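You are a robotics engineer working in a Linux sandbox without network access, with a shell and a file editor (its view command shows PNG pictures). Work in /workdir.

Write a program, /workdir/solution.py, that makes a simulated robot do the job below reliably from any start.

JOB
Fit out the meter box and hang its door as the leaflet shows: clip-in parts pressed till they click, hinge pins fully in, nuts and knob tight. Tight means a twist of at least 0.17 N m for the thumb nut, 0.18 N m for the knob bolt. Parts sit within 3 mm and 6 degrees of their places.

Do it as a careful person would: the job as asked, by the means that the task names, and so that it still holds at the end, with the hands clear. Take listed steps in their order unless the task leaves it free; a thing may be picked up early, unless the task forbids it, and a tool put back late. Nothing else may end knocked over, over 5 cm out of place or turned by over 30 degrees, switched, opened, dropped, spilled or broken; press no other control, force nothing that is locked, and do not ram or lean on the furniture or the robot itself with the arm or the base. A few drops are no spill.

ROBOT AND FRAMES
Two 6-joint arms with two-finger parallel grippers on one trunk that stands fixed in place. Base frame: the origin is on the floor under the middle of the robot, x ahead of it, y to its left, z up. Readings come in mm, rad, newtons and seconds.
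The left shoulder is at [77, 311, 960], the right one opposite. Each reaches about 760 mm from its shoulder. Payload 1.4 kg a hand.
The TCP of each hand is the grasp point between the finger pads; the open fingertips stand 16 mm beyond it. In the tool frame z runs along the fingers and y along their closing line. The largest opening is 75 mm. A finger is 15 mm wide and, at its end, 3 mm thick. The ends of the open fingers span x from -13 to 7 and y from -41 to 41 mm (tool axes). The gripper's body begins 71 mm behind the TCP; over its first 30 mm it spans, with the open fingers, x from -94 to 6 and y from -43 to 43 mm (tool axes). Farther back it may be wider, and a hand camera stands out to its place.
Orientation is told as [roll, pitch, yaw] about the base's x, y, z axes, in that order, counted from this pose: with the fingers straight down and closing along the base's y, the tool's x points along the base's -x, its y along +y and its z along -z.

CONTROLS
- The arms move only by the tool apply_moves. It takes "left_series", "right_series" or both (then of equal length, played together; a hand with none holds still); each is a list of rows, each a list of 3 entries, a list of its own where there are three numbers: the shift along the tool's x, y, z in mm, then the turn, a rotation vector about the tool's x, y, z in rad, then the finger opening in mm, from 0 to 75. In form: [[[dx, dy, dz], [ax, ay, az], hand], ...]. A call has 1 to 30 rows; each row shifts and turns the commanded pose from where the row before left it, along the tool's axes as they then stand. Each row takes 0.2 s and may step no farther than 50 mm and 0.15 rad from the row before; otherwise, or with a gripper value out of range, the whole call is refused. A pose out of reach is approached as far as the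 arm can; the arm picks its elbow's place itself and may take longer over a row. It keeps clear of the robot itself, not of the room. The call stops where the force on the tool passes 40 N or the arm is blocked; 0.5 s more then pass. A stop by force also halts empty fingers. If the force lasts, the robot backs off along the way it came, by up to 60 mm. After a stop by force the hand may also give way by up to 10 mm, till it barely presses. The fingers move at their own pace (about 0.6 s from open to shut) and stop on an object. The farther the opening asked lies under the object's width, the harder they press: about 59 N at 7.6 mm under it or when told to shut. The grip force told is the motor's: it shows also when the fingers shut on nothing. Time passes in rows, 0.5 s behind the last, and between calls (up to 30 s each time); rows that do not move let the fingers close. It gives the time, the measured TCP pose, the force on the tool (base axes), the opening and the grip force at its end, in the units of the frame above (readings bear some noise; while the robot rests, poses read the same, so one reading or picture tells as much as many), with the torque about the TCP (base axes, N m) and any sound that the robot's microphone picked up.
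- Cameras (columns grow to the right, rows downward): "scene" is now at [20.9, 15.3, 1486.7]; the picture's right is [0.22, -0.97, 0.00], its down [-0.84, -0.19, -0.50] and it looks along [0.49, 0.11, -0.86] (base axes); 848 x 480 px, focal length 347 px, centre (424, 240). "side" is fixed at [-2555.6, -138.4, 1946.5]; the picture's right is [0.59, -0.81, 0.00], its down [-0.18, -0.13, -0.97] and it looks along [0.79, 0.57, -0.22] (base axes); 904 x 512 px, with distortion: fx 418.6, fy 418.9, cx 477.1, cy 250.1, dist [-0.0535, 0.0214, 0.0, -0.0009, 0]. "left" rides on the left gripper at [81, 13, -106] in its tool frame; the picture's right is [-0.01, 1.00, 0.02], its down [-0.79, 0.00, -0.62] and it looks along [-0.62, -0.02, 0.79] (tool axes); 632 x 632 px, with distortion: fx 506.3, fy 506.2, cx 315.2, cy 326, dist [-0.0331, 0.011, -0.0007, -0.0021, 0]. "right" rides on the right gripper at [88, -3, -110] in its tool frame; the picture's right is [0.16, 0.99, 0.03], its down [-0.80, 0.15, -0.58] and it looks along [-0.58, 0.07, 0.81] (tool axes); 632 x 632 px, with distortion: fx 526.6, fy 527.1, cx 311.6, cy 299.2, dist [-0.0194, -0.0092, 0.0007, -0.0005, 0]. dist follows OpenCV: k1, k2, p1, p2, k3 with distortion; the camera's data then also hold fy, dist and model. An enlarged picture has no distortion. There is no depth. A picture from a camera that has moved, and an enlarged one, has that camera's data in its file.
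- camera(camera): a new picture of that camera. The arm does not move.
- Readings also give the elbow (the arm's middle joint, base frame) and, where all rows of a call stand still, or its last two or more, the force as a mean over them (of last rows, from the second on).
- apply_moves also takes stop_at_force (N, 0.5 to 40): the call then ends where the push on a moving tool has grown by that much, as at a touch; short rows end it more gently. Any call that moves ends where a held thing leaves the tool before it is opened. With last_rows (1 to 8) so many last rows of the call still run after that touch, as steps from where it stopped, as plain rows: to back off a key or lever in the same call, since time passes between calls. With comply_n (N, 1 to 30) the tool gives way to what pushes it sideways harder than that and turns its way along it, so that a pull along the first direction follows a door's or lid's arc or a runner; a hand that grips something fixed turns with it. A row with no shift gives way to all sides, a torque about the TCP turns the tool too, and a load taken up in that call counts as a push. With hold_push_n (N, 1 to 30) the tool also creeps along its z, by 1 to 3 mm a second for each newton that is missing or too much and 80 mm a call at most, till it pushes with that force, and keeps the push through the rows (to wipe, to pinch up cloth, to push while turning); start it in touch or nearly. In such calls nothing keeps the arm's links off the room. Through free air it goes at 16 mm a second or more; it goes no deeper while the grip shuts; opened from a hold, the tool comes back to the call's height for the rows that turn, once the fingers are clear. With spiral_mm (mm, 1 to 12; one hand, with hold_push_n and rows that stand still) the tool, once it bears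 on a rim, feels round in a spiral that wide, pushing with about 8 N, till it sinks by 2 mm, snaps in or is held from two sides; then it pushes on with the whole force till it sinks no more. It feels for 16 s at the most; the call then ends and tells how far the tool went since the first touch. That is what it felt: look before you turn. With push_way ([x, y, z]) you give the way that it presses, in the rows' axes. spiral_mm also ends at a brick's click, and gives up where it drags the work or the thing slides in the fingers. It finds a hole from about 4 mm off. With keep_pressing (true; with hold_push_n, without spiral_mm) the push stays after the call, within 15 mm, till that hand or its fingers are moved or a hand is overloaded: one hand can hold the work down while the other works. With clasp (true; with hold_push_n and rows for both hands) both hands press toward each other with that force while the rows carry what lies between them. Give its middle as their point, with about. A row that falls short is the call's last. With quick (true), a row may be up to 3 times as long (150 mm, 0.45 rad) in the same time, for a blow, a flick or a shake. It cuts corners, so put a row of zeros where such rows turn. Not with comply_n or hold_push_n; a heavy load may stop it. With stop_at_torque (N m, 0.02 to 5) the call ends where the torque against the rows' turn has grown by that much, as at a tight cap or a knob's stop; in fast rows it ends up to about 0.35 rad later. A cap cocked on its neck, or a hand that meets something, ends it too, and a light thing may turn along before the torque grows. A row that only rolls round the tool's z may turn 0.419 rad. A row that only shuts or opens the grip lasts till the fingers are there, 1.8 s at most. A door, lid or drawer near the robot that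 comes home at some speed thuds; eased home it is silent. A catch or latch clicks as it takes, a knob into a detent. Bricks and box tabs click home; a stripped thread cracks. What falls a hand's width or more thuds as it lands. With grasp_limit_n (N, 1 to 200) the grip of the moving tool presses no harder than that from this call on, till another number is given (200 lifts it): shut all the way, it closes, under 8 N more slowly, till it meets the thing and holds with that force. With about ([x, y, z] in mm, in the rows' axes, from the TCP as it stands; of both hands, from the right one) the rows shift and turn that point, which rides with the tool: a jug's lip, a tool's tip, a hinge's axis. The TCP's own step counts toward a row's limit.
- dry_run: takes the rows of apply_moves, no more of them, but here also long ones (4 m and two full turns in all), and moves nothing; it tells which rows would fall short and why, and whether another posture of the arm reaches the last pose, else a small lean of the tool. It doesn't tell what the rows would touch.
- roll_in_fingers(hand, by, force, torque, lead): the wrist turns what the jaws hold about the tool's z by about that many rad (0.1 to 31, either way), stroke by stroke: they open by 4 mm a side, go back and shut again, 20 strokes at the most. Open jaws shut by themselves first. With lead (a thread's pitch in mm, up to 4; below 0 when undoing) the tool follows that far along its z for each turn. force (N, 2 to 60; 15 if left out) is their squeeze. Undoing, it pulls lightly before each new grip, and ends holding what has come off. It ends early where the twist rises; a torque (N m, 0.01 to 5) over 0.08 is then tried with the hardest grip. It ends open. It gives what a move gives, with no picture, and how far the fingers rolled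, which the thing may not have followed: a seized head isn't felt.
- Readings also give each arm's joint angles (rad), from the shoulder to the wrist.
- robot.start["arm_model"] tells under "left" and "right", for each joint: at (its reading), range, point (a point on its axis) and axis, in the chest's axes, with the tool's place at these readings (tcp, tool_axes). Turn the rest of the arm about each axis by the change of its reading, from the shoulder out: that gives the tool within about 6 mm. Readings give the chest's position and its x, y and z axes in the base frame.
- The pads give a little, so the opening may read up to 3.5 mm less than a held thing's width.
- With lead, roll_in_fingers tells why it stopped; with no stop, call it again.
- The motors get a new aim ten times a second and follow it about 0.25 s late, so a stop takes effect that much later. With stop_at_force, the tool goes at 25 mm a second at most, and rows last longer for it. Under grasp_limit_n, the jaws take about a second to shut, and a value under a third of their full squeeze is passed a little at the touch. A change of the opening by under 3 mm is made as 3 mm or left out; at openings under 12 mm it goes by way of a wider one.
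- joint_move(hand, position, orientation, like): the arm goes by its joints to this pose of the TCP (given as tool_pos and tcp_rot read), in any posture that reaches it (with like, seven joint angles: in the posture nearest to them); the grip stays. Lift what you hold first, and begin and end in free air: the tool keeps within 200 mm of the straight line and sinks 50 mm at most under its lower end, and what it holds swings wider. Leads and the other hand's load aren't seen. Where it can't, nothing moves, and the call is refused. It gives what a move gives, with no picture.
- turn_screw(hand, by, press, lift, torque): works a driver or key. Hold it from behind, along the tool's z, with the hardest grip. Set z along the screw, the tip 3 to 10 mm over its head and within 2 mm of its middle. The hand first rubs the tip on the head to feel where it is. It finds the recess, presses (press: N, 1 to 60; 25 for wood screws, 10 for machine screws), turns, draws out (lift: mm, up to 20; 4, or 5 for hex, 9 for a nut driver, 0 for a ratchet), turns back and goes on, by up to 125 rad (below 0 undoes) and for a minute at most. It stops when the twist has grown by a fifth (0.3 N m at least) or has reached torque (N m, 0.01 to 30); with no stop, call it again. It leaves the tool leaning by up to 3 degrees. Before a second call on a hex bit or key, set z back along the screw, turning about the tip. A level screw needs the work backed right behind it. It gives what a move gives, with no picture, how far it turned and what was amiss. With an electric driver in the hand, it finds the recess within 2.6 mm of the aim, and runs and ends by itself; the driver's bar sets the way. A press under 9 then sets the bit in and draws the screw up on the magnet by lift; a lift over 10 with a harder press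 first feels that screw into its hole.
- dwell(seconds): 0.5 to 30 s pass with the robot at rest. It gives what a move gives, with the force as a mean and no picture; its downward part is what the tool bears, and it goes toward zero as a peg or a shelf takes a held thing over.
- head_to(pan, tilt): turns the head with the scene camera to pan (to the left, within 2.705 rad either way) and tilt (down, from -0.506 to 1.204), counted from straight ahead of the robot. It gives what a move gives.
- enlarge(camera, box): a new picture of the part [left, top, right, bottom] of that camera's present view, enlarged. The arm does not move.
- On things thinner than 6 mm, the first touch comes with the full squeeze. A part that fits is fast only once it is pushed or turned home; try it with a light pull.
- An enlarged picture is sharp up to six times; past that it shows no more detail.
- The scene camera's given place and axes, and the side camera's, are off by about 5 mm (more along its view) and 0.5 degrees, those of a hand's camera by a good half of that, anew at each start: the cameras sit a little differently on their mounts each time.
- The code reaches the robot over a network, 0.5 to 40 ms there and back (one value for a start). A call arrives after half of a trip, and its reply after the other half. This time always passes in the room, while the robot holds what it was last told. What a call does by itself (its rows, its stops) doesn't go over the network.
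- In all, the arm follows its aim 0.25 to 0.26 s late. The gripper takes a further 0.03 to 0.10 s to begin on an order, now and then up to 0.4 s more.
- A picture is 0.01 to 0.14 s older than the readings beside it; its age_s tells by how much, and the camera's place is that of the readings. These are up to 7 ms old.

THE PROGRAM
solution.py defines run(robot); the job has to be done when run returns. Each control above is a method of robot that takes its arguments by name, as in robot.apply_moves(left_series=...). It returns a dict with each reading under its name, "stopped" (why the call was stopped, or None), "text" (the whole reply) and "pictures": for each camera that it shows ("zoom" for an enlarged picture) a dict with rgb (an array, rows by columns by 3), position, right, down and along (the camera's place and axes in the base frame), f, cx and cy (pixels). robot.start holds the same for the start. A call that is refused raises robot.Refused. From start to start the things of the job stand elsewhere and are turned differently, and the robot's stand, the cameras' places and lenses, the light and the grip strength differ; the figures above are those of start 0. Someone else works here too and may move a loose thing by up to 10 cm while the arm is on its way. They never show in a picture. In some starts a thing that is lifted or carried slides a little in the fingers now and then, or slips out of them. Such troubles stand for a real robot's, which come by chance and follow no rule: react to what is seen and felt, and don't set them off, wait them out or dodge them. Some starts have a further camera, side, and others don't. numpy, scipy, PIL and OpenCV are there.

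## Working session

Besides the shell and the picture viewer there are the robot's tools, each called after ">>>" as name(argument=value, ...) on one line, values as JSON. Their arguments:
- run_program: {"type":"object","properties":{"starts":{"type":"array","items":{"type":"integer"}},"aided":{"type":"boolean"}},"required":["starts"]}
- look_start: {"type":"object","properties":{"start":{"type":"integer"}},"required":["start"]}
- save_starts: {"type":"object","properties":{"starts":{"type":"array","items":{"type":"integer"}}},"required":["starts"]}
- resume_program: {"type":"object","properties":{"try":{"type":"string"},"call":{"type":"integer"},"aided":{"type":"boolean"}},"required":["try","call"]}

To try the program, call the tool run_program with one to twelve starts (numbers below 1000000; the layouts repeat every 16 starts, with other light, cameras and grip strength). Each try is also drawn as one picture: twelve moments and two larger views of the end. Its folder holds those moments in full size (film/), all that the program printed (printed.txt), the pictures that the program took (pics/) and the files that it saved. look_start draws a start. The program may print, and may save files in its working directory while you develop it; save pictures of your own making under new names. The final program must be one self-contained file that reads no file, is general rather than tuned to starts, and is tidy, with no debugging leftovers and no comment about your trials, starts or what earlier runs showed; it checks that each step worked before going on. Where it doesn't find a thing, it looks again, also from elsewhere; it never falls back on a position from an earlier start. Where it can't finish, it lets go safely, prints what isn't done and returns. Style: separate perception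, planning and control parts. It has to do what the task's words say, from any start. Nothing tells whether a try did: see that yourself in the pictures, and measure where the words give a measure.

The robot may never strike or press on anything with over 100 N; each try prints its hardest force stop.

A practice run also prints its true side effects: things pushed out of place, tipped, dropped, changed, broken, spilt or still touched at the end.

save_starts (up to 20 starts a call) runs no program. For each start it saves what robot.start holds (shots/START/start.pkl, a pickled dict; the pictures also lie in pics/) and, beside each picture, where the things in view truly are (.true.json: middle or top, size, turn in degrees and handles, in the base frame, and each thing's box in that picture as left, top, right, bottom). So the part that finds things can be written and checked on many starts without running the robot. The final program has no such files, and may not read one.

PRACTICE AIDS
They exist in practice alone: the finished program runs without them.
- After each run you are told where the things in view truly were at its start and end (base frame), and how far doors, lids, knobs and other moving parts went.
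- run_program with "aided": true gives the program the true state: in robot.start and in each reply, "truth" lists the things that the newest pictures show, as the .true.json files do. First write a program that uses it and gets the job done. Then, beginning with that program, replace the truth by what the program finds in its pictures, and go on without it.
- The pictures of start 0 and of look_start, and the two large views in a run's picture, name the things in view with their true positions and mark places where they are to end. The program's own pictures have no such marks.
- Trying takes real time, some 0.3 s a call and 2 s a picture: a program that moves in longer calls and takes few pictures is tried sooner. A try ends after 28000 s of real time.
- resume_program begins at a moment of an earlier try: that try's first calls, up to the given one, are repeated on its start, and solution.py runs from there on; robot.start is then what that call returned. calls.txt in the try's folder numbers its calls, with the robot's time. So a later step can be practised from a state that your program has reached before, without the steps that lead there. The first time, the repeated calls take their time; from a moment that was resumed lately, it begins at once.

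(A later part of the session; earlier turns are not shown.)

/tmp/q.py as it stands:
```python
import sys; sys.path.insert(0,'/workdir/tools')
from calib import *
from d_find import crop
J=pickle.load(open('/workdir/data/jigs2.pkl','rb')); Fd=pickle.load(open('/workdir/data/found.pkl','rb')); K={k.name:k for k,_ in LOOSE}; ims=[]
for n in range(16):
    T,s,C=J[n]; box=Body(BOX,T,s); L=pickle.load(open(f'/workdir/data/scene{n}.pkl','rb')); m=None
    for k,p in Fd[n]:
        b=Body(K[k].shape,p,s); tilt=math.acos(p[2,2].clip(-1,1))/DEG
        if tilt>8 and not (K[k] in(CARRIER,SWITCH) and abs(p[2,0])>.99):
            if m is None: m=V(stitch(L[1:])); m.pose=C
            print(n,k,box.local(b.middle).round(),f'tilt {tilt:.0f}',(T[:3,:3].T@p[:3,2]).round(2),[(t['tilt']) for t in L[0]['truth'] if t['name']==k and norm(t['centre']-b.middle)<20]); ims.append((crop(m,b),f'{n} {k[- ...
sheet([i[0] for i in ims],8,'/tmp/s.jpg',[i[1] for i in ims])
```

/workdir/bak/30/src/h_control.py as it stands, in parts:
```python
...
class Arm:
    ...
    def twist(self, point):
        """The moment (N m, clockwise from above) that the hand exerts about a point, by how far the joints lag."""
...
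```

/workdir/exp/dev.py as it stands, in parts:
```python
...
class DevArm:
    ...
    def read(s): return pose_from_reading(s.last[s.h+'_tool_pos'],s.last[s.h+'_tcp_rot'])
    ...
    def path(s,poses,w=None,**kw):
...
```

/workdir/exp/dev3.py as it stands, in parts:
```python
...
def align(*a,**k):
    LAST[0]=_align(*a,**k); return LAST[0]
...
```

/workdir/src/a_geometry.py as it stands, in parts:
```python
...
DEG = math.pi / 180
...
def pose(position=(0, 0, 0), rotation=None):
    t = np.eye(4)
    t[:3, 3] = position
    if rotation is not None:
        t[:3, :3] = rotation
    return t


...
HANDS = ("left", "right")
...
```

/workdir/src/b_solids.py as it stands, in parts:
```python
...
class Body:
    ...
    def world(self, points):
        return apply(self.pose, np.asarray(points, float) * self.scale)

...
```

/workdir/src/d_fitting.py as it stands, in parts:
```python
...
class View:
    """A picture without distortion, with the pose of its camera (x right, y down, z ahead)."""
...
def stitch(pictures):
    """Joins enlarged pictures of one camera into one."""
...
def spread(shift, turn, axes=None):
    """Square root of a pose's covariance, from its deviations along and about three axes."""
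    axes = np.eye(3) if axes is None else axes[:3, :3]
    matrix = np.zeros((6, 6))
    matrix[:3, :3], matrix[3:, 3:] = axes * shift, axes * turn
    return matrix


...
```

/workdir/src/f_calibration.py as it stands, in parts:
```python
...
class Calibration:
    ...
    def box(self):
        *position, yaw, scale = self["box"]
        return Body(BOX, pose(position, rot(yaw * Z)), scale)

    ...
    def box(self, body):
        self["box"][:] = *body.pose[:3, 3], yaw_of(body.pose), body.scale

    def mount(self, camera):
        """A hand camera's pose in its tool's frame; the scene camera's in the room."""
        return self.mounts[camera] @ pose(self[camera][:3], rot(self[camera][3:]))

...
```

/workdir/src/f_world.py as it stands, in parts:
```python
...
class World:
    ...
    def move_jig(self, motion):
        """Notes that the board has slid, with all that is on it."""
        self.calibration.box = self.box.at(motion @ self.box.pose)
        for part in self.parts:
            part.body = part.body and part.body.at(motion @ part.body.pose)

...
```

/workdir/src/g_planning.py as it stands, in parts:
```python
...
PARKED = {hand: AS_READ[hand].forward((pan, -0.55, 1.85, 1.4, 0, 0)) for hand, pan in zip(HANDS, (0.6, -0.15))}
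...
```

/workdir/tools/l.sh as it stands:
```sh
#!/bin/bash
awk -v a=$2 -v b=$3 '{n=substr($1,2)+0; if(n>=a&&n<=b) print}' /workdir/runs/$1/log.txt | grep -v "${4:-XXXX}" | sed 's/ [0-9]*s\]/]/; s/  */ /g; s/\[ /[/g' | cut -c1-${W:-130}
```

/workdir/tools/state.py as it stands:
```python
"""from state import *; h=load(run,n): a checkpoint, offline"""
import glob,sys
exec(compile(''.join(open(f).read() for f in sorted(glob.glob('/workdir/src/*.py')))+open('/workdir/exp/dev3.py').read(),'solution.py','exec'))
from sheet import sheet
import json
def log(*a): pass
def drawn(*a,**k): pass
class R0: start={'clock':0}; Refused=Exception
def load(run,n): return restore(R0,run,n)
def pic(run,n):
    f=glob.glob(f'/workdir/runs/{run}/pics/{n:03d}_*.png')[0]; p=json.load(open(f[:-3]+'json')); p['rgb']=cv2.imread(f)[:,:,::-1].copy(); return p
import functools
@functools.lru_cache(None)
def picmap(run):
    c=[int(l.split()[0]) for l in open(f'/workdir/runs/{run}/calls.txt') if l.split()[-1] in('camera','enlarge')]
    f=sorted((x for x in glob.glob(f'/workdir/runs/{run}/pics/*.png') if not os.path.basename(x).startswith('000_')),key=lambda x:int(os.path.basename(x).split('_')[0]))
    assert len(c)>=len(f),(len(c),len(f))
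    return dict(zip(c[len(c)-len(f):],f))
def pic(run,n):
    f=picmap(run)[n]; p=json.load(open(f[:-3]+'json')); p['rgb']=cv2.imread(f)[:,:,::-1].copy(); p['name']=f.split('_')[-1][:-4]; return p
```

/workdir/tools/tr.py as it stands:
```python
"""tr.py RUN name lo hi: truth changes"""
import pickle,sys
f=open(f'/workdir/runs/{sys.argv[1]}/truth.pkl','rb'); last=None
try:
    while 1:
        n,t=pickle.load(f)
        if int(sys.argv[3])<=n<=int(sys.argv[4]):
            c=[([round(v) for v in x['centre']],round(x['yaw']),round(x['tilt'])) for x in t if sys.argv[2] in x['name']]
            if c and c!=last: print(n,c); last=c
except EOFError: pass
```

```bash
cd /workdir; cd tools; export OMP_NUM_THREADS=1; cat > b_door.py <<'E'
from state import *
def scene(h,run,n):
    ns=[]; 
    while n in picmap(run) and pic(run,n)['name']=='zoom': ns.insert(0,n); n-=1
    return View(stitch([pic(run,k) for k in ns]),h.world.calibration.mount('scene'))
for run in sorted(os.path.basename(r) for r in glob.glob('/workdir/runs/04[2456]_*')):
    txt=open(f'/workdir/runs/{run}/log.txt').read()
    cps=[(int(m[1]),m[2]) for m in re.finditer(r'\[(\d+) \d+s\] CHECKPOINT (.*?) \d+s real',txt)]
    d=[n for n,t in cps if t=='case door']
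    if not d: continue
    js=[int(m[1]) for m in re.finditer(r'\[(\d+) \d+s\]\s+jig',txt) if int(m[1])>d[0]]
    if not js: continue
    h=load(run,d[0]); w=h.world; v=scene(h,run,js[0]); door=w.parts[0].body
    f=align([v],w.jig,spread([3,3,0],[0,0,.012]),w.box.middle,[door],limit=1500); w.move_jig(f.motion); door=w.parts[0].body
    g=align([v],[door],spread([2,2,0],[0,0,.012]),w.box.middle,w.jig,limit=1500)
    R=w.box.pose[:3,:3]
    print(run,js[0],'pins in',sum(t=='hinge pin' and n<=js[0] for n,t in cps),round(f.score,2),round(g.score,2),(g.twist[:3]@R).round(1),round(g.twist[5]/DEG,2))
E
python b_door.py
```

```text
042_start19 1516 pins in 2 0.66 0.62 [-0.  -1.5  0. ] 0.2
042_start20 1095 pins in 0 0.61 0.75 [-0.2 -0.4  0. ] -0.02
042_start22 1336 pins in 1 0.58 0.67 [-0.4 -0.3  0. ] -0.09
042_start23 1023 pins in 0 0.65 0.72 [ 1.  -0.3  0. ] -0.09
044_start21 1027 pins in 1 0.61 0.74 [0.6 0.5 0. ] -0.16
044_start24 1244 pins in 2 0.62 0.6 [-1.1 -1.4  0. ] 0.02
044_start26 1152 pins in 1 0.61 0.74 [-0.5 -1.   0. ] -0.04
045_start25 1433 pins in 2 0.64 0.68 [-0.4 -1.5  0. ] 0.03
045_start28 1025 pins in 1 0.61 0.69 [ 0.6 -1.1  0. ] -0.18
045_start29 1642 pins in 2 0.64 0.56 [-0.2 -1.4  0. ] 0.09
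046_start27 1936 pins in 1 0.59 0.7 [ 0.5 -1.   0. ] -0.21
046_start30 2528 pins in 0 0.63 0.7 [ 0.5 -1.3  0. ] -0.09
046_start32 2248 pins in 0 0.59 0.73 [ 0.8 -1.   0. ] -0.08
```

```bash
cd /workdir && cat src/b_solids.py src/f_calibration.py; grep -n "def bundle" -A32 tools/calib.py
```

```text
# ======================================================================================
# Solid models: things are unions of convex pieces, with flat marks drawn on them.
# ======================================================================================

class Piece:
    """A convex solid between two polygons of equal corner count, counter-clockwise from above."""

    def __init__(self, foot, top, colour, smooth=False, bevel=0.0, weight=1.0):
        self.corners = np.vstack([foot, top]).astype(float)
        self.colour, self.smooth, self.bevel, self.weight = colour, smooth, bevel, weight
        n = self.sides = len(foot)
        self.faces = [[i, (i + 1) % n, n + (i + 1) % n, n + i] for i in range(n)]
        self.faces += [list(range(n - 1, -1, -1)), list(range(n, 2 * n))]
        areas = [cross(self.corners[f], np.roll(self.corners[f], -1, 0)).sum(0) for f in self.faces]
        centres = np.array([self.corners[f].mean(0) for f in self.faces])
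        normals = unit(areas)
        normals *= np.sign(np.sum(normals * (centres - self.corners.mean(0)), 1))[:, None]
        self.planes = np.column_stack([normals, -np.sum(normals * centres, 1)])

    def edges(self):
        """Each edge as its two corners, its two faces and whether it shows only in outline."""
        n = self.sides
        for i in range(n):
            j = (i + 1) % n
            yield i, j, i, n, False
            yield n + i, n + j, i, n + 1, False
            yield j, n + j, i, j, self.smooth

    def moved(self, t):
        corners = apply(t, self.corners)
        return Piece(corners[:self.sides], corners[self.sides:], self.colour, self.smooth, self.bevel, self.weight)


class Mark:
    """A label or a hole's mouth: a flat polygon, seen from the side on which it runs counter-clockwise."""

    def __init__(self, corners, colour, weight=1.0):
        self.corners, self.colour, self.weight = np.asarray(corners, float), colour, weight
        self.normal = unit(cross(self.corners, np.roll(self.corners, -1, 0)).sum(0))

    def moved(self, t):
        return Mark(apply(t, self.corners), self.colour, self.weight)


def span(extent):
    return (-extent / 2, extent / 2) if np.isscalar(extent) else tuple(sorted(extent))


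def rectangle(x, y, z):
    (x0, x1), (y0, y1) = span(x), span(y)
    return np.array([[x0, y0, z], [x1, y0, z], [x1, y1, z], [x0, y1, z]], float)


def circle(radius, z, at=(0, 0), sides=20):
    angle = (np.arange(sides) + 0.5) * 2 * math.pi / sides
    return np.column_stack([at[0] + radius * np.cos(angle), at[1] + radius * np.sin(angle), np.full(sides, z)])


def block(x, y, z, colour, **looks):
    """A cuboid; x and y are either a range or a width about zero."""
    return Piece(rectangle(x, y, z[0]), rectangle(x, y, z[1]), colour, **looks)


def drum(radius, z, colour, at=(0, 0), sides=20, smooth=True, **looks):
    """An upright cylinder or prism; with two radii, a cone's stump."""
    lower, upper = (radius, radius) if np.isscalar(radius) else radius
    return Piece(circle(lower, z[0], at, sides), circle(upper, z[1], at, sides), colour, smooth, **looks)


def fence(at, size, wall, z, colour, **looks):
    """Four walls round an opening of the given size."""
    (x0, x1), (y0, y1) = np.add(span(size[0]), at[0]), np.add(span(size[1]), at[1])
    return [block((x0 - wall, x1 + wall), (y0 - wall, y0), z, colour, **looks),
            block((x0 - wall, x1 + wall), (y1, y1 + wall), z, colour, **looks),
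            block((x0 - wall, x0), (y0, y1), z, colour, **looks),
            block((x1, x1 + wall), (y0, y1), z, colour, **looks)]


class Shape:
    """Pieces and marks, with points sampled along those of their edges that can be seen."""

    def __init__(self, items, spacing=2.0):
        self.pieces = [item for item in items if isinstance(item, Piece)]
        self.marks = [item for item in items if isinstance(item, Mark)]
        self.planes = np.vstack([p.planes for p in self.pieces])
        self.first_plane = np.cumsum([0] + [len(p.planes) for p in self.pieces])[:-1]
        self.corners = np.vstack([item.corners for item in self.pieces + self.marks])
        self.low, self.high = self.corners.min(0), self.corners.max(0)
        self.middle = (self.low + self.high) / 2
        self.centroid = np.average([p.corners.mean(0) for p in self.pieces], 0,
                                   [np.ptp(p.corners, axis=0).prod() for p in self.pieces])
        self.radius = float(np.linalg.norm(self.corners - self.middle, axis=1).max())
        if spacing:
            self._sample_edges(spacing)

    def distances(self, points):
        """Signed distance (a lower bound) from each point to each piece."""
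        heights = points @ self.planes[:, :3].T + self.planes[:, 3]
        return np.maximum.reduceat(heights, self.first_plane, axis=-1)

    def blocks(self, points, eye):
        """Which of the points the shape hides from the eye."""
        hidden = np.zeros(len(points), bool)
        offset = self.middle - points
        ahead = np.maximum(np.sum(offset * unit(eye - points), 1), 0)
        near = np.flatnonzero(np.sum(offset ** 2, 1) - ahead ** 2 < self.radius ** 2 + 1)
        if len(near):
            start = (self.planes[:, :3] @ points[near].T + (self.planes[:, 3:] + 0.02)).astype(np.float32)
            climb = (self.planes[:, :3] @ eye + self.planes[:, 3]).astype(np.float32)[:, None] - start
            meet = -start / np.where(np.abs(climb) < 1e-6, np.float32(1e-6), climb)
            enter, leave = meet * (climb < 0), np.where(climb < 0, np.float32(1), meet)
            for piece, first in zip(self.pieces, self.first_plane):
                own = slice(first, first + len(piece.planes))
                hidden[near] |= np.maximum(enter[own].max(0), 0) < np.minimum(leave[own].min(0), 1)
        return hidden

    def _sample_edges(self, spacing):
        rows, first = [], 0
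        for item in self.pieces + self.marks:
            n = len(item.corners)
            if isinstance(item, Mark):
                edges = [(i, (i + 1) % n, item.normal, item.normal, False, 0.0) for i in range(n)]
            else:
                edges = [(a, b, item.planes[f, :3], item.planes[g, :3], smooth, item.bevel)
                         for a, b, f, g, smooth in item.edges()]
            for a, b, normal_a, normal_b, smooth, bevel in edges:
                length = norm(item.corners[a] - item.corners[b])
                count = max(1, round(length / spacing))
                weight = item.weight * min(1.0, 2 * length / spacing)
                rows += [(first + a, first + b, (k + 0.5) / count, *normal_a, *normal_b, smooth, bevel, weight)
                         for k in range(count) if weight and bevel < length * min(k + 0.5, count - k - 0.5) / count]
            first += n
        rows = np.array(rows, float)
        ends, share = rows[:, :2].astype(int), rows[:, 2:3]
        points = self.corners[ends[:, 0]] * (1 - share) + self.corners[ends[:, 1]] * share
        keep, creases = self._real_edges(points, rows[:, 3:6], rows[:, 6:9])
        self.ends, self.share, self.points = ends[keep], share[keep], points[keep]
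        self.tangents = unit(self.corners[self.ends[:, 1]] - self.corners[self.ends[:, 0]])
        self.normal_a, self.normal_b = rows[keep, 3:6], rows[keep, 6:9]
        self.smooth, self.bevel, self.weight = rows[keep, 9] > 0, rows[keep, 10], rows[keep, 11]
        self.crease = creases[keep]

    def _real_edges(self, points, normal_a, normal_b):
        """Drops edges that are buried, or that only join flush faces of one colour; flags inside corners."""
        cosine = np.sum(normal_a * normal_b, 1, keepdims=True)
        along_a, along_b = unit(cosine * normal_a - normal_b), unit(cosine * normal_b - normal_a)
        colours = np.array([p.colour for p in self.pieces] + [""])

        def colour_at(offset):
            distances = self.distances(points + offset)
            return colours[np.where(distances.min(1) < 0, distances.argmin(1), -1)]

        own = colour_at(-0.03 * (normal_a + normal_b))
        on_a, on_b = colour_at(0.1 * along_a + 0.01 * normal_a), colour_at(0.1 * along_b + 0.01 * normal_b)
        covered = (on_a != "")[:, None]
        beyond, outward = np.where(covered, -along_b, -along_a), np.where(covered, normal_b, normal_a)
        under, over = colour_at(0.1 * beyond - 0.01 * outward), colour_at(0.1 * beyond + 0.01 * outward)
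        joint = (on_a != "") != (on_b != "")
        mark = cosine[:, 0] > 0.9999
        keep = mark | ~((on_a != "") & (on_b != "") | joint & (under == own) & (over == ""))
        return keep, joint & (over != "") & ~mark


class Body:
    """A shape at a pose and scale."""

    def __init__(self, shape, place, scale=1.0):
        self.shape, self.pose, self.scale = shape, place, scale

    def at(self, place):
        return Body(self.shape, place, self.scale)

    def world(self, points):
        return apply(self.pose, np.asarray(points, float) * self.scale)

    def place(self, local):
        """The pose in the room of a pose given in the shape's own measures."""
        return pose(self.world(local[:3, 3]), self.pose[:3, :3] @ local[:3, :3])

    def local(self, points):
        return (np.asarray(points, float) - self.pose[:3, 3]) @ self.pose[:3, :3] / self.scale

    @property
    def middle(self):
        return self.world(self.shape.middle)

    @property
    def radius(self):
        return self.shape.radius * self.scale

    @property
    def corners(self):
        return self.world(self.shape.corners)

    def distance(self, points):
        return self.shape.distances(self.local(points)).min(-1) * self.scale

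    def hides(self, points, eye):
        return self.shape.blocks(self.local(points), self.local(eye))

    def visible_edges(self, eye, limit=math.inf):
        """Indices, positions and weights of the edge samples that show from the eye."""
        s = self.shape
        eye = self.local(eye)
        rays = unit(eye - s.points)
        face_a, face_b = np.sum(rays * s.normal_a, 1), np.sum(rays * s.normal_b, 1)
        outline = ((face_a > 0) != (face_b > 0)) & ~s.crease
        index = np.flatnonzero(np.where(s.smooth, outline, np.maximum(face_a, face_b) > 0.03))
        index = index[thin_out(len(index), limit)]
        index = index[~s.blocks(s.points[index], eye)]
        both = s.normal_a[index] + s.normal_b[index]
        across = unit(cross(rays[index], s.tangents[index]))
        across *= np.sign(np.sum(across * both, 1))[:, None]
        bulge = np.where(outline[index, None], across, unit(both)) - both
        points = s.points[index] + (s.bevel * ~s.crease)[index, None] * bulge
        soft = (s.bevel[index] > 0) & ~outline[index]
        return index, self.world(points), s.weight[index] * np.where(soft | s.crease[index], 0.4, 1.0)



def paint(canvas, points, value):
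    """Fills the convex outline of some points, given in pixels."""
    outline = cv2.convexHull(np.rint(np.clip(points, -1e4, 1e4) * 8).astype(np.int32))
    cv2.fillConvexPoly(canvas, outline, value, cv2.LINE_4, 3)


def layers(bodies, marks=False):
    """The bodies' pieces with their corners in the room, the lowest first."""
    items = [(item, body.world(item.corners)) for body in bodies
             for item in body.shape.pieces + (body.shape.marks if marks else [])]
    return sorted(items, key=lambda pair: round(pair[1][:, 2].max() + 0.5 * isinstance(pair[0], Mark), 2))


class Relief:
    """The height of whatever is uppermost, on a millimetre grid over the bench; `void` is the gap in front of it."""

    CORNER, SIZE = np.array([100, -800]), (900, 1700)

    def __init__(self, bench, void, bodies):
        self.bench = bench
        heights = np.zeros(self.SIZE, np.int16)
        paint(heights, (void[:, :2] - self.CORNER)[:, ::-1], -1000)
        for _, corners in layers(bodies):
            paint(heights, (corners[:, :2] - self.CORNER)[:, ::-1], round(10 * (corners[:, 2].max() - bench)))
        self._grown = {0: heights}

    def grown(self, margin):
        """The heights with everything widened (or narrowed) by a whole number of millimetres."""
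        if margin not in self._grown:
            nearest = max(m for m in self._grown if 0 <= m <= max(margin, 0))
            change, steps = cv2.dilate if margin > 0 else cv2.erode, abs(margin - nearest)
            square = round(0.41 * abs(margin)) - round(0.41 * nearest)
            cross = cv2.getStructuringElement(cv2.MORPH_CROSS, (3, 3))
            self._grown[margin] = change(change(self._grown[nearest], None, iterations=square), cross,
                                         iterations=steps - square)
        return self._grown[margin]

    def cells(self, points):
        row = np.clip(points[..., 0] + (0.5 - self.CORNER[0]), 0, self.SIZE[0] - 1).astype(np.int32)
        column = np.clip(points[..., 1] + (0.5 - self.CORNER[1]), 0, self.SIZE[1] - 1).astype(np.int32)
        return row * self.SIZE[1] + column

    def height(self, points, margin=0):
        return self.bench + self.grown(margin).ravel()[self.cells(np.asarray(points))] / 10


# ======================================================================================
# Perception, part 3: where the hands and the cameras truly are.
# ======================================================================================

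PLAY, FLEX = -np.array([0.16, 0.08, 0.05, 0.03, 0.05, 0.06]) * DEG, 0.07
DRIFT = np.append(np.array([0.15, 0.12, 0.15, 0.28, 0.3, 0.3]) * DEG, [1.2, 1.2, 1.2])
Posture = collections.namedtuple("Posture", "reading lead")


class Calibration:
    """A Kalman filter over the box's place and size, the cameras' mounts and the errors of the arms' readings.

    An arm's base stands a little off. A joint's true angle is its reading plus a fixed offset, some play and
    flex against the way it is strained, and a small drift that holds only near the latest look.
    """

    def __init__(self, mounts):
        fields = {"box": (np.zeros(5), [25, 25, 25, 0.04, 0.04]),
                  "scene": (np.zeros(6), [6, 6, 9, 0.01, 0.01, 0.01])}
        for hand in HANDS:
            fields[hand] = np.zeros(6), [3, 3, 3.5, 0.005, 0.005, 0.005]
            fields[hand, "base"] = np.array([0, 0, 0, 0, -0.4 * DEG, 0]), [4, 4, 4, 0.5 * DEG, 0.5 * DEG, 0]
            fields[hand, "offset"] = np.zeros(6), np.array([1.5, 1.5, 2, 3, 3, 3]) * DEG
            fields[hand, "play"] = PLAY, np.full(6, 0.08 * DEG)
            fields[hand, "drift"] = np.zeros(9), DRIFT
        ends = np.cumsum([len(mean) for mean, _ in fields.values()])
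        self.slot = {name: slice(end - len(mean), end) for (name, (mean, _)), end in zip(fields.items(), ends)}
        self.state = np.concatenate([mean for mean, _ in fields.values()])
        self.covariance = np.diag(np.concatenate([deviation for _, deviation in fields.values()]) ** 2)
        self.mounts = mounts

    def __getitem__(self, name):
        return self.state[self.slot[name]]

    @property
    def box(self):
        *position, yaw, scale = self["box"]
        return Body(BOX, pose(position, rot(yaw * Z)), scale)

    @box.setter
    def box(self, body):
        self["box"][:] = *body.pose[:3, 3], yaw_of(body.pose), body.scale

    def mount(self, camera):
        """A hand camera's pose in its tool's frame; the scene camera's in the room."""
        return self.mounts[camera] @ pose(self[camera][:3], rot(self[camera][3:]))

    def chain(self, hand):
        base = pose(ARM_BASE[hand] + self[hand, "base"][:3] + self[hand, "drift"][6:], rot(self[hand, "base"][3:]))
        return Chain(base, self[hand, "offset"], tuple(np.rint(self.mounts[hand][:3, 3])))

    def error(self, hand, posture):
        """True joint angles less their readings; a posture's lead is how far the command lies ahead of these."""
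        offset, slack = self[hand, "offset"], friction(posture.reading)
        strain = np.clip(posture.lead / slack, -1, 1)
        borne = AS_READ[hand].torques(posture.reading + offset, HAND_WEIGHT * Z, HAND_MIDDLE) / STIFFNESS
        flex = FLEX * (borne + posture.lead - strain * slack)
        return offset + self[hand, "drift"][:6] + self[hand, "play"] * strain - flex

    def settle(self, *names):
        """From now on these fields count as known."""
        for name in names:
            self.covariance[self.slot[name]] = self.covariance[:, self.slot[name]] = 0

    def wander(self, hand, way):
        """Forgets a share of an arm's drift, the more the farther (mm) it goes."""
        slot, kept = self.slot[hand, "drift"], math.exp(-way / 300)
        self.state[slot] *= kept
        self.covariance[slot] *= kept
        self.covariance[:, slot] *= kept
        self.covariance[slot, slot] += (1 - kept ** 2) * np.diag(DRIFT ** 2)

    def _slopes(self, camera, view, pivot):
        """The twist by which things should seem moved in the view, and how that changes with the state."""
        state, here = self.state, pose_twist(view.pose @ inverse(camera()), pivot)
        slopes = np.zeros((6, len(state)))
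        for index in np.flatnonzero(np.diag(self.covariance)):
            self.state = state.copy()
            self.state[index] += 1e-6
            slopes[:, index] = (pose_twist(view.pose @ inverse(camera()), pivot) - here) / 1e-6
        self.state = state
        return here, slopes

    def learn(self, camera, view, fit, noise):
        """Takes in a fit of bodies whose places are known but for `noise` (see `spread`).

        `camera()` gives the camera's pose among these bodies by the filter's state.
        """
        noise, before = noise @ noise.T + np.linalg.inv(fit.information + np.diag([1e-4] * 3 + [1] * 3)), self.state
        for _ in range(3 if norm(fit.twist[:3]) > 6 else 1):
            expected, slopes = self._slopes(camera, view, fit.pivot)
            gain = self.covariance @ slopes.T @ np.linalg.inv(slopes @ self.covariance @ slopes.T + noise)
            self.state = before + gain @ (fit.twist - expected + slopes @ (self.state - before))
        keep = np.eye(len(before)) - gain @ slopes
        self.covariance = keep @ self.covariance @ keep.T + gain @ noise @ gain.T
        view.move_to(camera())

    def observe(self, camera, view, bodies, pivot, noise, least, blockers=()):
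        """Fits the bodies to the view and, if the score is at least `least`, learns from that. Gives the fit.

        A large correction that rests on few edges is not believed.
        """
        slopes = self._slopes(camera, view, pivot)[1]
        doubt = 1.5 * np.linalg.cholesky(slopes @ self.covariance @ slopes.T + noise @ noise.T)
        wide = norm(doubt[:3]) > 12
        fit = align_widely(view, bodies, doubt, pivot, blockers) if wide else align([view], bodies, doubt, pivot, blockers)
        if fit.samples < 150 and norm(fit.twist[:3]) > 6.5:
            fit.score = 0.0
        if fit.score >= least:
            self.learn(camera, view, fit, noise)
        return fit
48:def bundle(make,P,obs,sigs=(5,4,3,3,2,2,1.5,1.2,1.2,1.2),spacing=2.0,others=lambda i,b:()):
49-    """obs: list of [view, pose, scale]"""
50-    for sg in sigs:
51-        sh=Shape(make(P),spacing); names=list(P); D=[]
52-        for k in names:
53-            P[k]+=0.01; D.append((corners_of(make(P))-sh.corners)/0.01); P[k]-=0.01
54-        D=np.array(D); m=len(names); n=m+6*len(obs); H=np.zeros((n,n)); rhs=np.zeros(n); Q=[]
55-        for i,(v,T,s) in enumerate(obs):
56-            b=Body(sh,T,s); k=max(1,v.f/1200) if v.p['cam']!='scene' else 1
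57-            idx,Pw,g,r,w,q=rows(v,b,int(2.5*sg*k)+1,sg*k,others(i,b)); Q.append(q); w=w/(sg*k)**2/3
58-            dP=D[:,sh.ends[idx,0]]*(1-sh.share[idx])+D[:,sh.ends[idx,1]]*sh.share[idx]
59-            J=np.hstack([np.einsum('knj,nj->nk',dP,g@T[:3,:3])*s,g,np.cross(Pw-b.middle,g)]); j=np.r_[:m,m+6*i:m+6*i+6]
60-            H[np.ix_(j,j)]+=J.T@(J*w[:,None]); rhs[j]+=J.T@(w*r)
61-        sd=np.array([P.sd[k] for k in names]); H[np.diag_indices(n)]+=np.r_[sd**-2,np.tile([1e-2]*3+[100]*3,len(obs))]; rhs[:m]+=np.array([P.v0[k]-P[k] for k in names])/sd**2
62-        d=np.linalg.solve(H,rhs)
63-        for k,x in zip(names,d): P[k]+=x
64-        for i,o in enumerate(obs): e=d[m+6*i:m+6*i+6]; o[1]=shifted(turned(o[1],e[3:],Body(sh,o[1],o[2]).middle),e[:3])
65-    C=np.sqrt(np.diag(np.linalg.inv(H)))
66-    print(' '.join(f'{k}={P[k]:.2f}({c:.1f})' for k,c in zip(names,C))); print('q',np.round(Q,2))
67-    return Shape(make(P),spacing)
```

```bash
cd /workdir/tools && export OMP_NUM_THREADS=1; sed -n '/^class Chain/,$p' ../src/a_geometry.py; grep -n "ARM_BASE =\|^UPPER\|^FORE\|^JOINT" ../src/a_geometry.py; cat q.py; python q.py 046_start30 314 3195; python q.py 046_start31 251 261 312; grep -h -A1 "TROUBLE.*out of reach, app" ../runs/046_start31/log.txt | cut -c1-170 | head -6; python -c "
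from state import *
for h in HANDS: print(h,PARKED[h][:3,3],PARKED[h][:3,2])"
```

```text
class Chain:
    """An arm's links on a base; `offset` is how far its joints truly stand beyond their readings."""

    def __init__(self, base, offset=np.zeros(6), camera=(88, 0, -110)):
        self.base, self.offset, self.camera = base, offset, camera

    def frames(self, q):
        """For a posture, or a stack of them: a point on each joint's axis, these axes, and the tool's pose."""
        q1, q2, q3, q4, q5, q6 = np.moveaxis(q, -1, 0)
        plane = self.base[:3, :3] @ spin(Z, q1)
        upper, fore, wrist = plane @ spin(Y, [q2, q2 + q3 - FOREARM_BEND, q2 + q3 + q4])
        hand, (out, side, up) = wrist @ spin(X, q5) @ spin(Z, q6), np.moveaxis(plane, -1, 0)
        links = 0 * up, SHOULDER_OUT * out, UPPER_ARM * upper @ Z, FOREARM * fore @ Z, WRIST_LINK * wrist @ Z, 0 * up
        points, tool = self.base[:3, 3] + np.cumsum(np.stack(links, -2), -2), np.zeros(q1.shape + (4, 4))
        tool[..., :3, :3], tool[..., :3, 3], tool[..., 3, 3] = hand, points[..., -1, :] + hand @ TCP_FROM_WRIST, 1
        return points, np.stack([up, side, side, side, wrist @ X, hand @ Z], -2), tool

    def deck_room(self, q):
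        """How much nearer to its deck the robot, which goes by the readings, lets the wrist's motors and the camera come."""
        points, _, tool = self.frames(q - self.offset)
        points[..., 5, :] = tool[..., :3, :3] @ self.camera + tool[..., :3, 3]
        beyond = points[..., 3:, ::2] - DECK_EDGE
        return (np.linalg.norm(np.maximum(beyond, 0), axis=-1) + np.minimum(beyond.max(-1), 0) - DECK_BERTHS).min(-1)

    def forward(self, q):
        return self.frames(q)[2]

    def torques(self, q, force, at):
        """The joints' torques that exert a force at a point, which is given in the tool's frame."""
        points, axes, tool = self.frames(q)
        return cross(axes, apply(tool, at) - points) @ force

    def solve(self, tools):
        """Joints for a stack of tool poses, and their margin to the joints' limits (rad), to full stretch or the deck (dm)."""
        tools = inverse(self.base) @ np.asarray(tools)
        r = tools[..., :3, :3]
        wrist = tools[..., :3, 3] - r @ TCP_FROM_WRIST
        q1 = np.arctan2(wrist[..., 1], wrist[..., 0])
        c, s = np.cos(q1)[..., None], np.sin(q1)[..., None]
        out, side = c * r[..., 0, :] + s * r[..., 1, :], c * r[..., 1, :] - s * r[..., 0, :]
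        pitch = wrap(np.arctan2(out[..., 2], r[..., 2, 2]) - 2.0) + 2.0
        q5 = -np.arcsin(np.clip(side[..., 2], -1, 1))
        q6 = np.arctan2(side[..., 0], side[..., 1])
        far = np.hypot(wrist[..., 0], wrist[..., 1]) - SHOULDER_OUT - WRIST_LINK * np.sin(pitch)
        high = wrist[..., 2] - WRIST_LINK * np.cos(pitch)
        cosine = (far ** 2 + high ** 2 - UPPER_ARM ** 2 - FOREARM ** 2) / (2 * UPPER_ARM * FOREARM)
        bend = np.arccos(np.clip(cosine, -1, 1))
        q2 = np.arctan2(far, high) - np.arctan2(FOREARM * np.sin(bend), UPPER_ARM + FOREARM * np.cos(bend))
        q3 = bend + FOREARM_BEND
        q = np.stack([q1, q2, q3, pitch - q2 - q3, q5, q6], -1)
        slack = (UPPER_ARM + FOREARM) * math.cos((LEAST_BEND + max(self.offset[2], 0)) / 2) - np.hypot(far, high)
        low, high = JOINT_LOW + np.maximum(self.offset, 0), JOINT_HIGH + np.minimum(self.offset, 0)
        margin = np.array(np.minimum(np.minimum(q - low, high - q).min(-1), slack / 100))
        near = (margin > 0) & (wrist[..., 0] < 300)
        if near.any():
            margin[near] = np.minimum(margin[near], self.deck_room(q[near]) / 100)
        return q, margin

    def outward(self, point):
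        return unit((point - self.base[:3, 3]) * [1, 1, 0])

    def reach_for(self, tool):
        """Joints for a tool pose, leaning the tool outward about its TCP if it is out of reach."""
        side, leans = cross(self.outward(tool[:3, 3]), Z), np.arange(0, 0.7, 0.02)
        joints, margins = self.solve([turned(tool, lean * side, tool[:3, 3]) for lean in leans])
        return np.clip(joints[np.argmax(np.minimum(margins, 0.1) - 0.05 * leans)], JOINT_LOW + 0.05, JOINT_HIGH - 0.05)


AS_READ = {hand: Chain(pose(ARM_BASE[hand])) for hand in HANDS}


def pose_from_reading(position, angles):
    roll, pitch, yaw = angles
    return pose(position, rot(yaw * Z) @ rot(pitch * Y) @ rot(roll * X) @ TOOL_DOWN)


def angles_of(tool):
    r = tool[:3, :3] @ TOOL_DOWN
    return [math.atan2(r[2, 1], r[2, 2]), -math.asin(np.clip(r[2, 0], -1, 1)), math.atan2(r[1, 0], r[0, 0])]

131:ARM_BASE = {"left": np.array([60.0, 300.0, 960.0]), "right": np.array([60.0, -300.0, 960.0])}
133:FOREARM_BEND, LEAST_BEND = 0.2402, 0.12
135:JOINT_LOW = np.array([-2.58, -1.535, 0.035, -1.535, -1.535, -2.059])
136:JOINT_HIGH = np.array([2.58, 2.059, 3.054, 1.535, 1.535, 2.059])
"""q.py RUN n n ...: as-read pose at the last hand picture before call n"""
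from state import *
run=sys.argv[1]
st=sorted(int(os.path.basename(x)[5:-4]) for x in glob.glob(f'/workdir/runs/{run}/state*.pkl'))
for n in map(int,sys.argv[2:]):
    h=load(run,max([s for s in st if s<=n] or st[:1]))
    m=max(k for k,f in picmap(run).items() if k<=n and f[-8:] in('left.png','ight.png')); p=pic(run,m); hand=p['name']
    T=camera_pose(p)@inverse(h.calibration.mounts[hand]); q,mg=AS_READ[hand].solve(T); P=AS_READ[hand].frames(q)[0]
    print(m,hand,'tcp',T[:3,3].round(),'cam',np.round(p['position']),'wrist',P[-1].round(),'lean',lean(T),'q',(q/DEG).round(),'margin %.2f'%mg,'off',(h.calibration[hand,'offset']/DEG).round(1))
312 left tcp [408. -57. 861.] cam [322. -46. 967.] wrist [395.  76. 969.] lean 42 q [-34.  32. 110.   1.  22. -94.] margin 0.41 off [ 0.6  0.3  0.3  3.   1.7 -0.4]
3194 left tcp [ 337. -256.  872.] cam [ 238. -167.  900.] wrist [ 309. -178. 1022.] lean 42 q [-62.  56.  54.  28.  -4. -32.] margin 0.31 off [ 0.4  0.5  0.7  2.7  1.6 -0.5]
250 left tcp [232. 350. 879.] cam [ 178.  374. 1004.] wrist [ 308.  335. 1032.] lean 12 q [  8.   5. 127.  60.  -4.  20.] margin 0.49 off [ 0.2  0.7  0.4  1.8  0.5 -3.8]
254 left tcp [229. 350. 878.] cam [ 176.  375. 1004.] wrist [ 307.  335. 1030.] lean 13 q [  8.   5. 127.  60.  -4.  20.] margin 0.49 off [ 0.2  0.7  0.4  1.8  0.5 -3.8]
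307 left tcp [551. 353. 877.] cam [481. 295. 981.] wrist [445. 429. 989.] lean 41 q [ 19.  30. 107.   9.  23. -90.] margin 0.49 off [ 0.2  0.8  0.6  1.7  0.6 -3.8]
[251 365s] TROUBLE left hand out of reach, approached as far as the arm can: row 10 (row 10: the arm would meet the rob
[251 365s] ot's body; short by 2.0 mm and 0.052 rad) persist:2478 recover:2490 look_round:2496 search:2305 peer:2317 travel:2190 _fly:2811 fly:2111 drive:2140 
--
[255 372s] TROUBLE left hand out of reach, approached as far as the arm can: row 10 (row 10: the arm would meet the rob
[255 372s] ot's body; short by 2.0 mm and 0.052 rad) persist:2478 recover:2490 look_round:2496 search:2305 peer:2317 travel:2190 _fly:2811 fly:2111 drive:2140 
--
left [ 196.14  393.14 1072.37] [ 0.35  0.24 -0.9 ]
right [ 223.1  -324.65 1072.37] [ 0.42 -0.06 -0.9 ]
```

```bash
cd /workdir/tools && export OMP_NUM_THREADS=1; for s in 30 31; do grep -h -A1 "TROUBLE.*out of reach, app" ../runs/046_start$s/log.txt | grep -v '^--' | paste - - | sed 's/ [0-9]*s\]/]/g; s/\t\[[0-9]*\] //; s/out of reach.*would meet//; s/persist.*look_round:[0-9]*//' | cut -c1-130 | awk '{k=$3$5$6$10} !(k in s){print; s[k]=1}' | head -9; done; sed -n 126,150p ../src/a_geometry.py; W=120 ./l.sh 046_start31 171 280 'sight\|home' | head -60; python tr.py 046_start31 "cable grommet" 160 700 | head
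```

```text
[314] TROUBLE left hand  the other arm; short by 5.0 mm and 0.052 rad) draw_near:2509 <lambda>:2777  search:2305 peer:2317 travel:
[739] TROUBLE left hand  the other arm; short by 4.0 mm and 0.052 rad)  search:2305 peer:2317 travel:2190 _fly:2811 fly:2111 drive
[824] TROUBLE left hand  the other arm; short by 3.0 mm and 0.035 rad)  search:2305 peer:2317 travel:2190 _fly:2811 fly:2111 drive
[3195] TROUBLE left hand  the other arm; short by 1.0 mm and 0.07 rad)  search:2305 peer:2317 travel:2190 _fly:2811 fly:2111 drive
[3581] TROUBLE left hand  the other arm; short by 2.0 mm and 0.07 rad)  search:2305 peer:2317 travel:2190 _fly:2811 fly:2111 drive
[251] TROUBLE left hand  the robot's body; short by 2.0 mm and 0.052 rad)  search:2305 peer:2317 travel:2190 _fly:2811 fly:2111 dr
[261] TROUBLE right hand  the other arm; short by 8.0 mm and 0.0 rad)  search:2305 peer:2317 travel:2190 _fly:2811 fly:2111 drive:
[263] TROUBLE right hand  the other arm; short by 6.0 mm and 0.0 rad)  search:2305 peer:2317 travel:2190 _fly:2811 fly:2111 drive:
[302] TROUBLE left hand  the robot's body; short by 4.0 mm and 0.087 rad)  search:2305 peer:2317 travel:2190 _fly:2811 fly:2111 dr
[312] TROUBLE right hand  the other arm; short by 10.0 mm and 0.017 rad)  search:2305 peer:2317 travel:2190 _fly:2811 fly:2111 dri
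[522] TROUBLE right hand  the other arm; short by 9.0 mm and 0.0 rad)  search:2305 peer:2317 travel:2190 _fly:2811 fly:2111 drive:
[585] TROUBLE right hand  the other arm; short by 5.0 mm and 0.0 rad)  search:2305 peer:2317 travel:2190 _fly:2811 fly:2111 drive:
[635] TROUBLE right hand  the other arm; short by 7.0 mm and 0.0 rad)  search:2305 peer:2317 travel:2190 _fly:2811 fly:2111 drive:
[904] TROUBLE left hand  the robot's body; short by 3.0 mm and 0.087 rad)  search:2305 peer:2317 travel:2190 _fly:2811 fly:2111 dr
# Arm kinematics.  Joints are counted alike for both arms, as the right one reads them.
# ======================================================================================

HANDS = ("left", "right")
TOOL_DOWN = np.diag([-1.0, 1.0, -1.0])
ARM_BASE = {"left": np.array([60.0, 300.0, 960.0]), "right": np.array([60.0, -300.0, 960.0])}
SHOULDER_OUT, UPPER_ARM, FOREARM, WRIST_LINK = 20.0, 264.0, 252.24, 74.0
FOREARM_BEND, LEAST_BEND = 0.2402, 0.12
TCP_FROM_WRIST = np.array([44.0, 0.0, 166.3])
JOINT_LOW = np.array([-2.58, -1.535, 0.035, -1.535, -1.535, -2.059])
JOINT_HIGH = np.array([2.58, 2.059, 3.054, 1.535, 1.535, 2.059])
STIFFNESS = np.array([80e3, 80e3, 80e3, 10e3, 10e3, 10e3])
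HAND_WEIGHT, HAND_MIDDLE = 8.8, (-39.0, 0.0, -96.0)
DECK_EDGE, DECK_BERTHS = (165.0, 845.0), (58.0, 48.0, 29.0)


def friction(joints):
    """How far each joint's command has to lead before the joint moves."""
    return np.array([0.28, 0.52 + 0.62 * abs(math.sin(joints[1])), 0.35, 0.35, 0.42, 0.34]) * DEG


def sweep(turns):
    """About how far the gripper's outermost points go with these turns of the joints."""
    return norm(turns * [500, 450, 300, 220, 180, 200])

[171] TROUBLE DROP cable grommet from [405. 159. 874.]
[171] carry_out:2520 fit:2549 clip_in:2596 offers:2572 hover:2252 travel:2190 _fly:2811 fly:2111 cut_drive:2809 
[171] SAVED 365s real 43s cpu
[179] jig 0.59 n1200 [0.4 -0.1 0. ] [0. 0. 0.1] [480.39 71.62 771.53 -1.54 1. ]
[191] find cable grommet [(0.29, array([260., 347., 759.]))]
[191] find cable grommet [(0.29, array([260., 347., 759.]))]
[191] survey missing []
[194] part cable grommet 0.79 n176 [0.2 -1. -0.5] [1.1 0.3 1.4]
[194] part earth grommet 0.65 n136 [-0.4 -1. 0.3] [0.1 0.7 -0.4]
[198] part cable grommet 0.79 n176 [-0. -0.1 -0.6] [-0.2 -0. 0.5]
[201] load 0.73 n146 [-0.1 -0.1 -0.4] [-0.1 -0.1 -0. ] w 25.0
[201] pick cable grommet left 25.6 reads 25.0 lean 2 grip 58.1 tip [0.1 -0.7 9.2] plan [0. 0. 9.7]
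[203] load 0.63 n146 [0.3 -0.2 -0.5] [0. -0. -0.] w 24.8
[203] off [1.8 -1.9 18.5] [-0.6 0.2 0.2] lean 0
[205] load 0.66 n146 [0.5 -0.3 -0.8] [-0.3 -0.5 -0. ] w 24.8
[205] off [4.2 10.7 18.8] [2.1 -0.6 0.1] lean 2
[207] load 0.54 n146 [0.2 -0.2 -0.5] [-0.3 -0.4 -0. ] w 24.8
[207] off [7.4 18.9 7.2] [3.8 -1.7 0.2] lean 4
[207] misfit 8.2 [2.9 -19.4]
[209] load 0.64 n147 [0.8 -0.4 -1.2] [-0.5 -0.5 -0. ] w 24.8
[209] off [3. 7.7 13.2] [1.6 -0.4 0.1] lean 2
[211] load 0.47 n146 [0.1 -0.1 -0.3] [-0.1 -0.3 -0. ] w 24.8
[211] off [4.4 14.4 7.1] [3.4 -0.6 0.1] lean 4
[211] misfit 7.9 [3.2 -14.2]
[213] load 0.65 n146 [0.8 -0.4 -1.2] [-0.5 -0.7 -0. ] w 24.8
[213] off [2.3 4. 13.6] [1.2 -0.2 -0.6] lean 2
[215] load 0.46 n146 [0. -0.1 -0.1] [-0.2 -0.3 -0. ] w 24.8
[215] off [3.2 3.5 6.5] [1.3 -0.4 0.1] lean 2
[215] misfit 6.8 [-1. -4.5]
[217] load 0.63 n141 [0.1 -0.1 -0.3] [-0.2 -0.3 -0. ] w 24.8
[217] off [0.6 -1.5 10.7] [-0.1 -0.1 -0.1] lean 0
[219] load 0.66 n105 [0.4 -0.2 -0.6] [-0.1 -0.1 -0. ] w 24.8
[219] off [-0.4 -0.5 1.7] [0.2 0.3 -0.1] lean 0
[219] misfit 1.8 [0. 0.6]
[220] NOTE heard: snap
[220] push 10 [-0.4 0.2 0.3] [-0.8, 0.3, 10.4]
[221] push 6 [-0.3 0.4 0.6] [-2.2, 0.4, 5.9]
[224] CHECKPOINT cable grommet 467s real 51s cpu
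[227] part cable grommet 0.12 n203 [-0.6 -2.8 -0.1] [-0.4 -0.6 1.3]
[227] find cable grommet [(-0.03, array([259., 346., 759.]))]
[227] TROUBLE the cable grommet is no longer where it was
[227] <lambda>:2777 persist:2479 carry_out:2520 fit:2542 fetch:2532 bring:2371 pick:2212 look_at:2290 
[227] SAVED 474s real 54s cpu
[236] jig 0.60 n1200 [0.4 -0.1 0. ] [0. 0. 0.1] [480.33 71.62 771.53 -1.54 1. ]
[248] find cable grommet [(0.25, array([260., 347., 759.]))]
[248] find cable grommet [(0.25, array([260., 347., 759.]))]
[248] survey missing ['cable grommet']
[250] find cable grommet [(0.26, array([261., 449., 759.]))]
[251] TROUBLE left hand out of reach, approached as far as the arm can: row 10 (row 10: the arm would meet the rob
[251] ot's body; short by 2.0 mm and 0.052 rad) persist:2478 recover:2490 look_round:2496 search:2305 peer:2317 travel:2
[254] find cable grommet [(0.26, array([261., 451., 759.]))]
[255] TROUBLE left hand out of reach, approached as far as the arm can: row 10 (row 10: the arm would meet the rob
[255] ot's body; short by 2.0 mm and 0.052 rad) persist:2478 recover:2490 look_round:2496 search:2305 peer:2317 travel:2
[259] jig 0.68 n1200 [0.1 0.2 0. ] [0. 0. -0.1] [480.48 71.86 771.53 -1.55 1. ]
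[261] TROUBLE right hand out of reach, approached as far as the arm can: row 3 (row 3: the arm would meet the othe
[261] r arm; short by 8.0 mm and 0.0 rad) persist:2478 recover:2490 look_round:2496 search:2305 peer:2317 travel:2190 _f
[263] TROUBLE right hand out of reach, approached as far as the arm can: row 1 (row 1: the arm would meet the othe
[263] r arm; short by 6.0 mm and 0.0 rad) persist:2478 recover:2490 look_round:2496 search:2305 peer:2317 travel:2190 _f
[268] jig 0.68 n1200 [-0. 0. 0.] [0. 0. 0.] [480.47 71.86 771.53 -1.55 1. ]
[270] find cable grommet [(0.34, array([420., 425., 787.]))]
160 [([333, 166, 767], -62, 0), ([299, 134, 767], 176, 0)]
167 [([332, 167, 767], -62, 0), ([299, 134, 767], 176, 0)]
168 [([331, 168, 794], -61, 0), ([299, 134, 767], 176, 0)]
170 [([404, 161, 781], 30, 0), ([299, 134, 767], 176, 0)]
199 [([404, 161, 781], 30, 0), ([298, 134, 767], 175, 0)]
200 [([404, 161, 781], 30, 0), ([297, 134, 793], 175, 0)]
202 [([404, 161, 781], 30, 0), ([415, 157, 798], -125, 1)]
204 [([412, 160, 782], 39, 46), ([427, 155, 793], -125, 4)]
206 [([413, 159, 782], 48, 71), ([435, 152, 782], -125, 6)]
208 [([401, 161, 783], 42, 45), ([424, 156, 787], -125, 3)]
```

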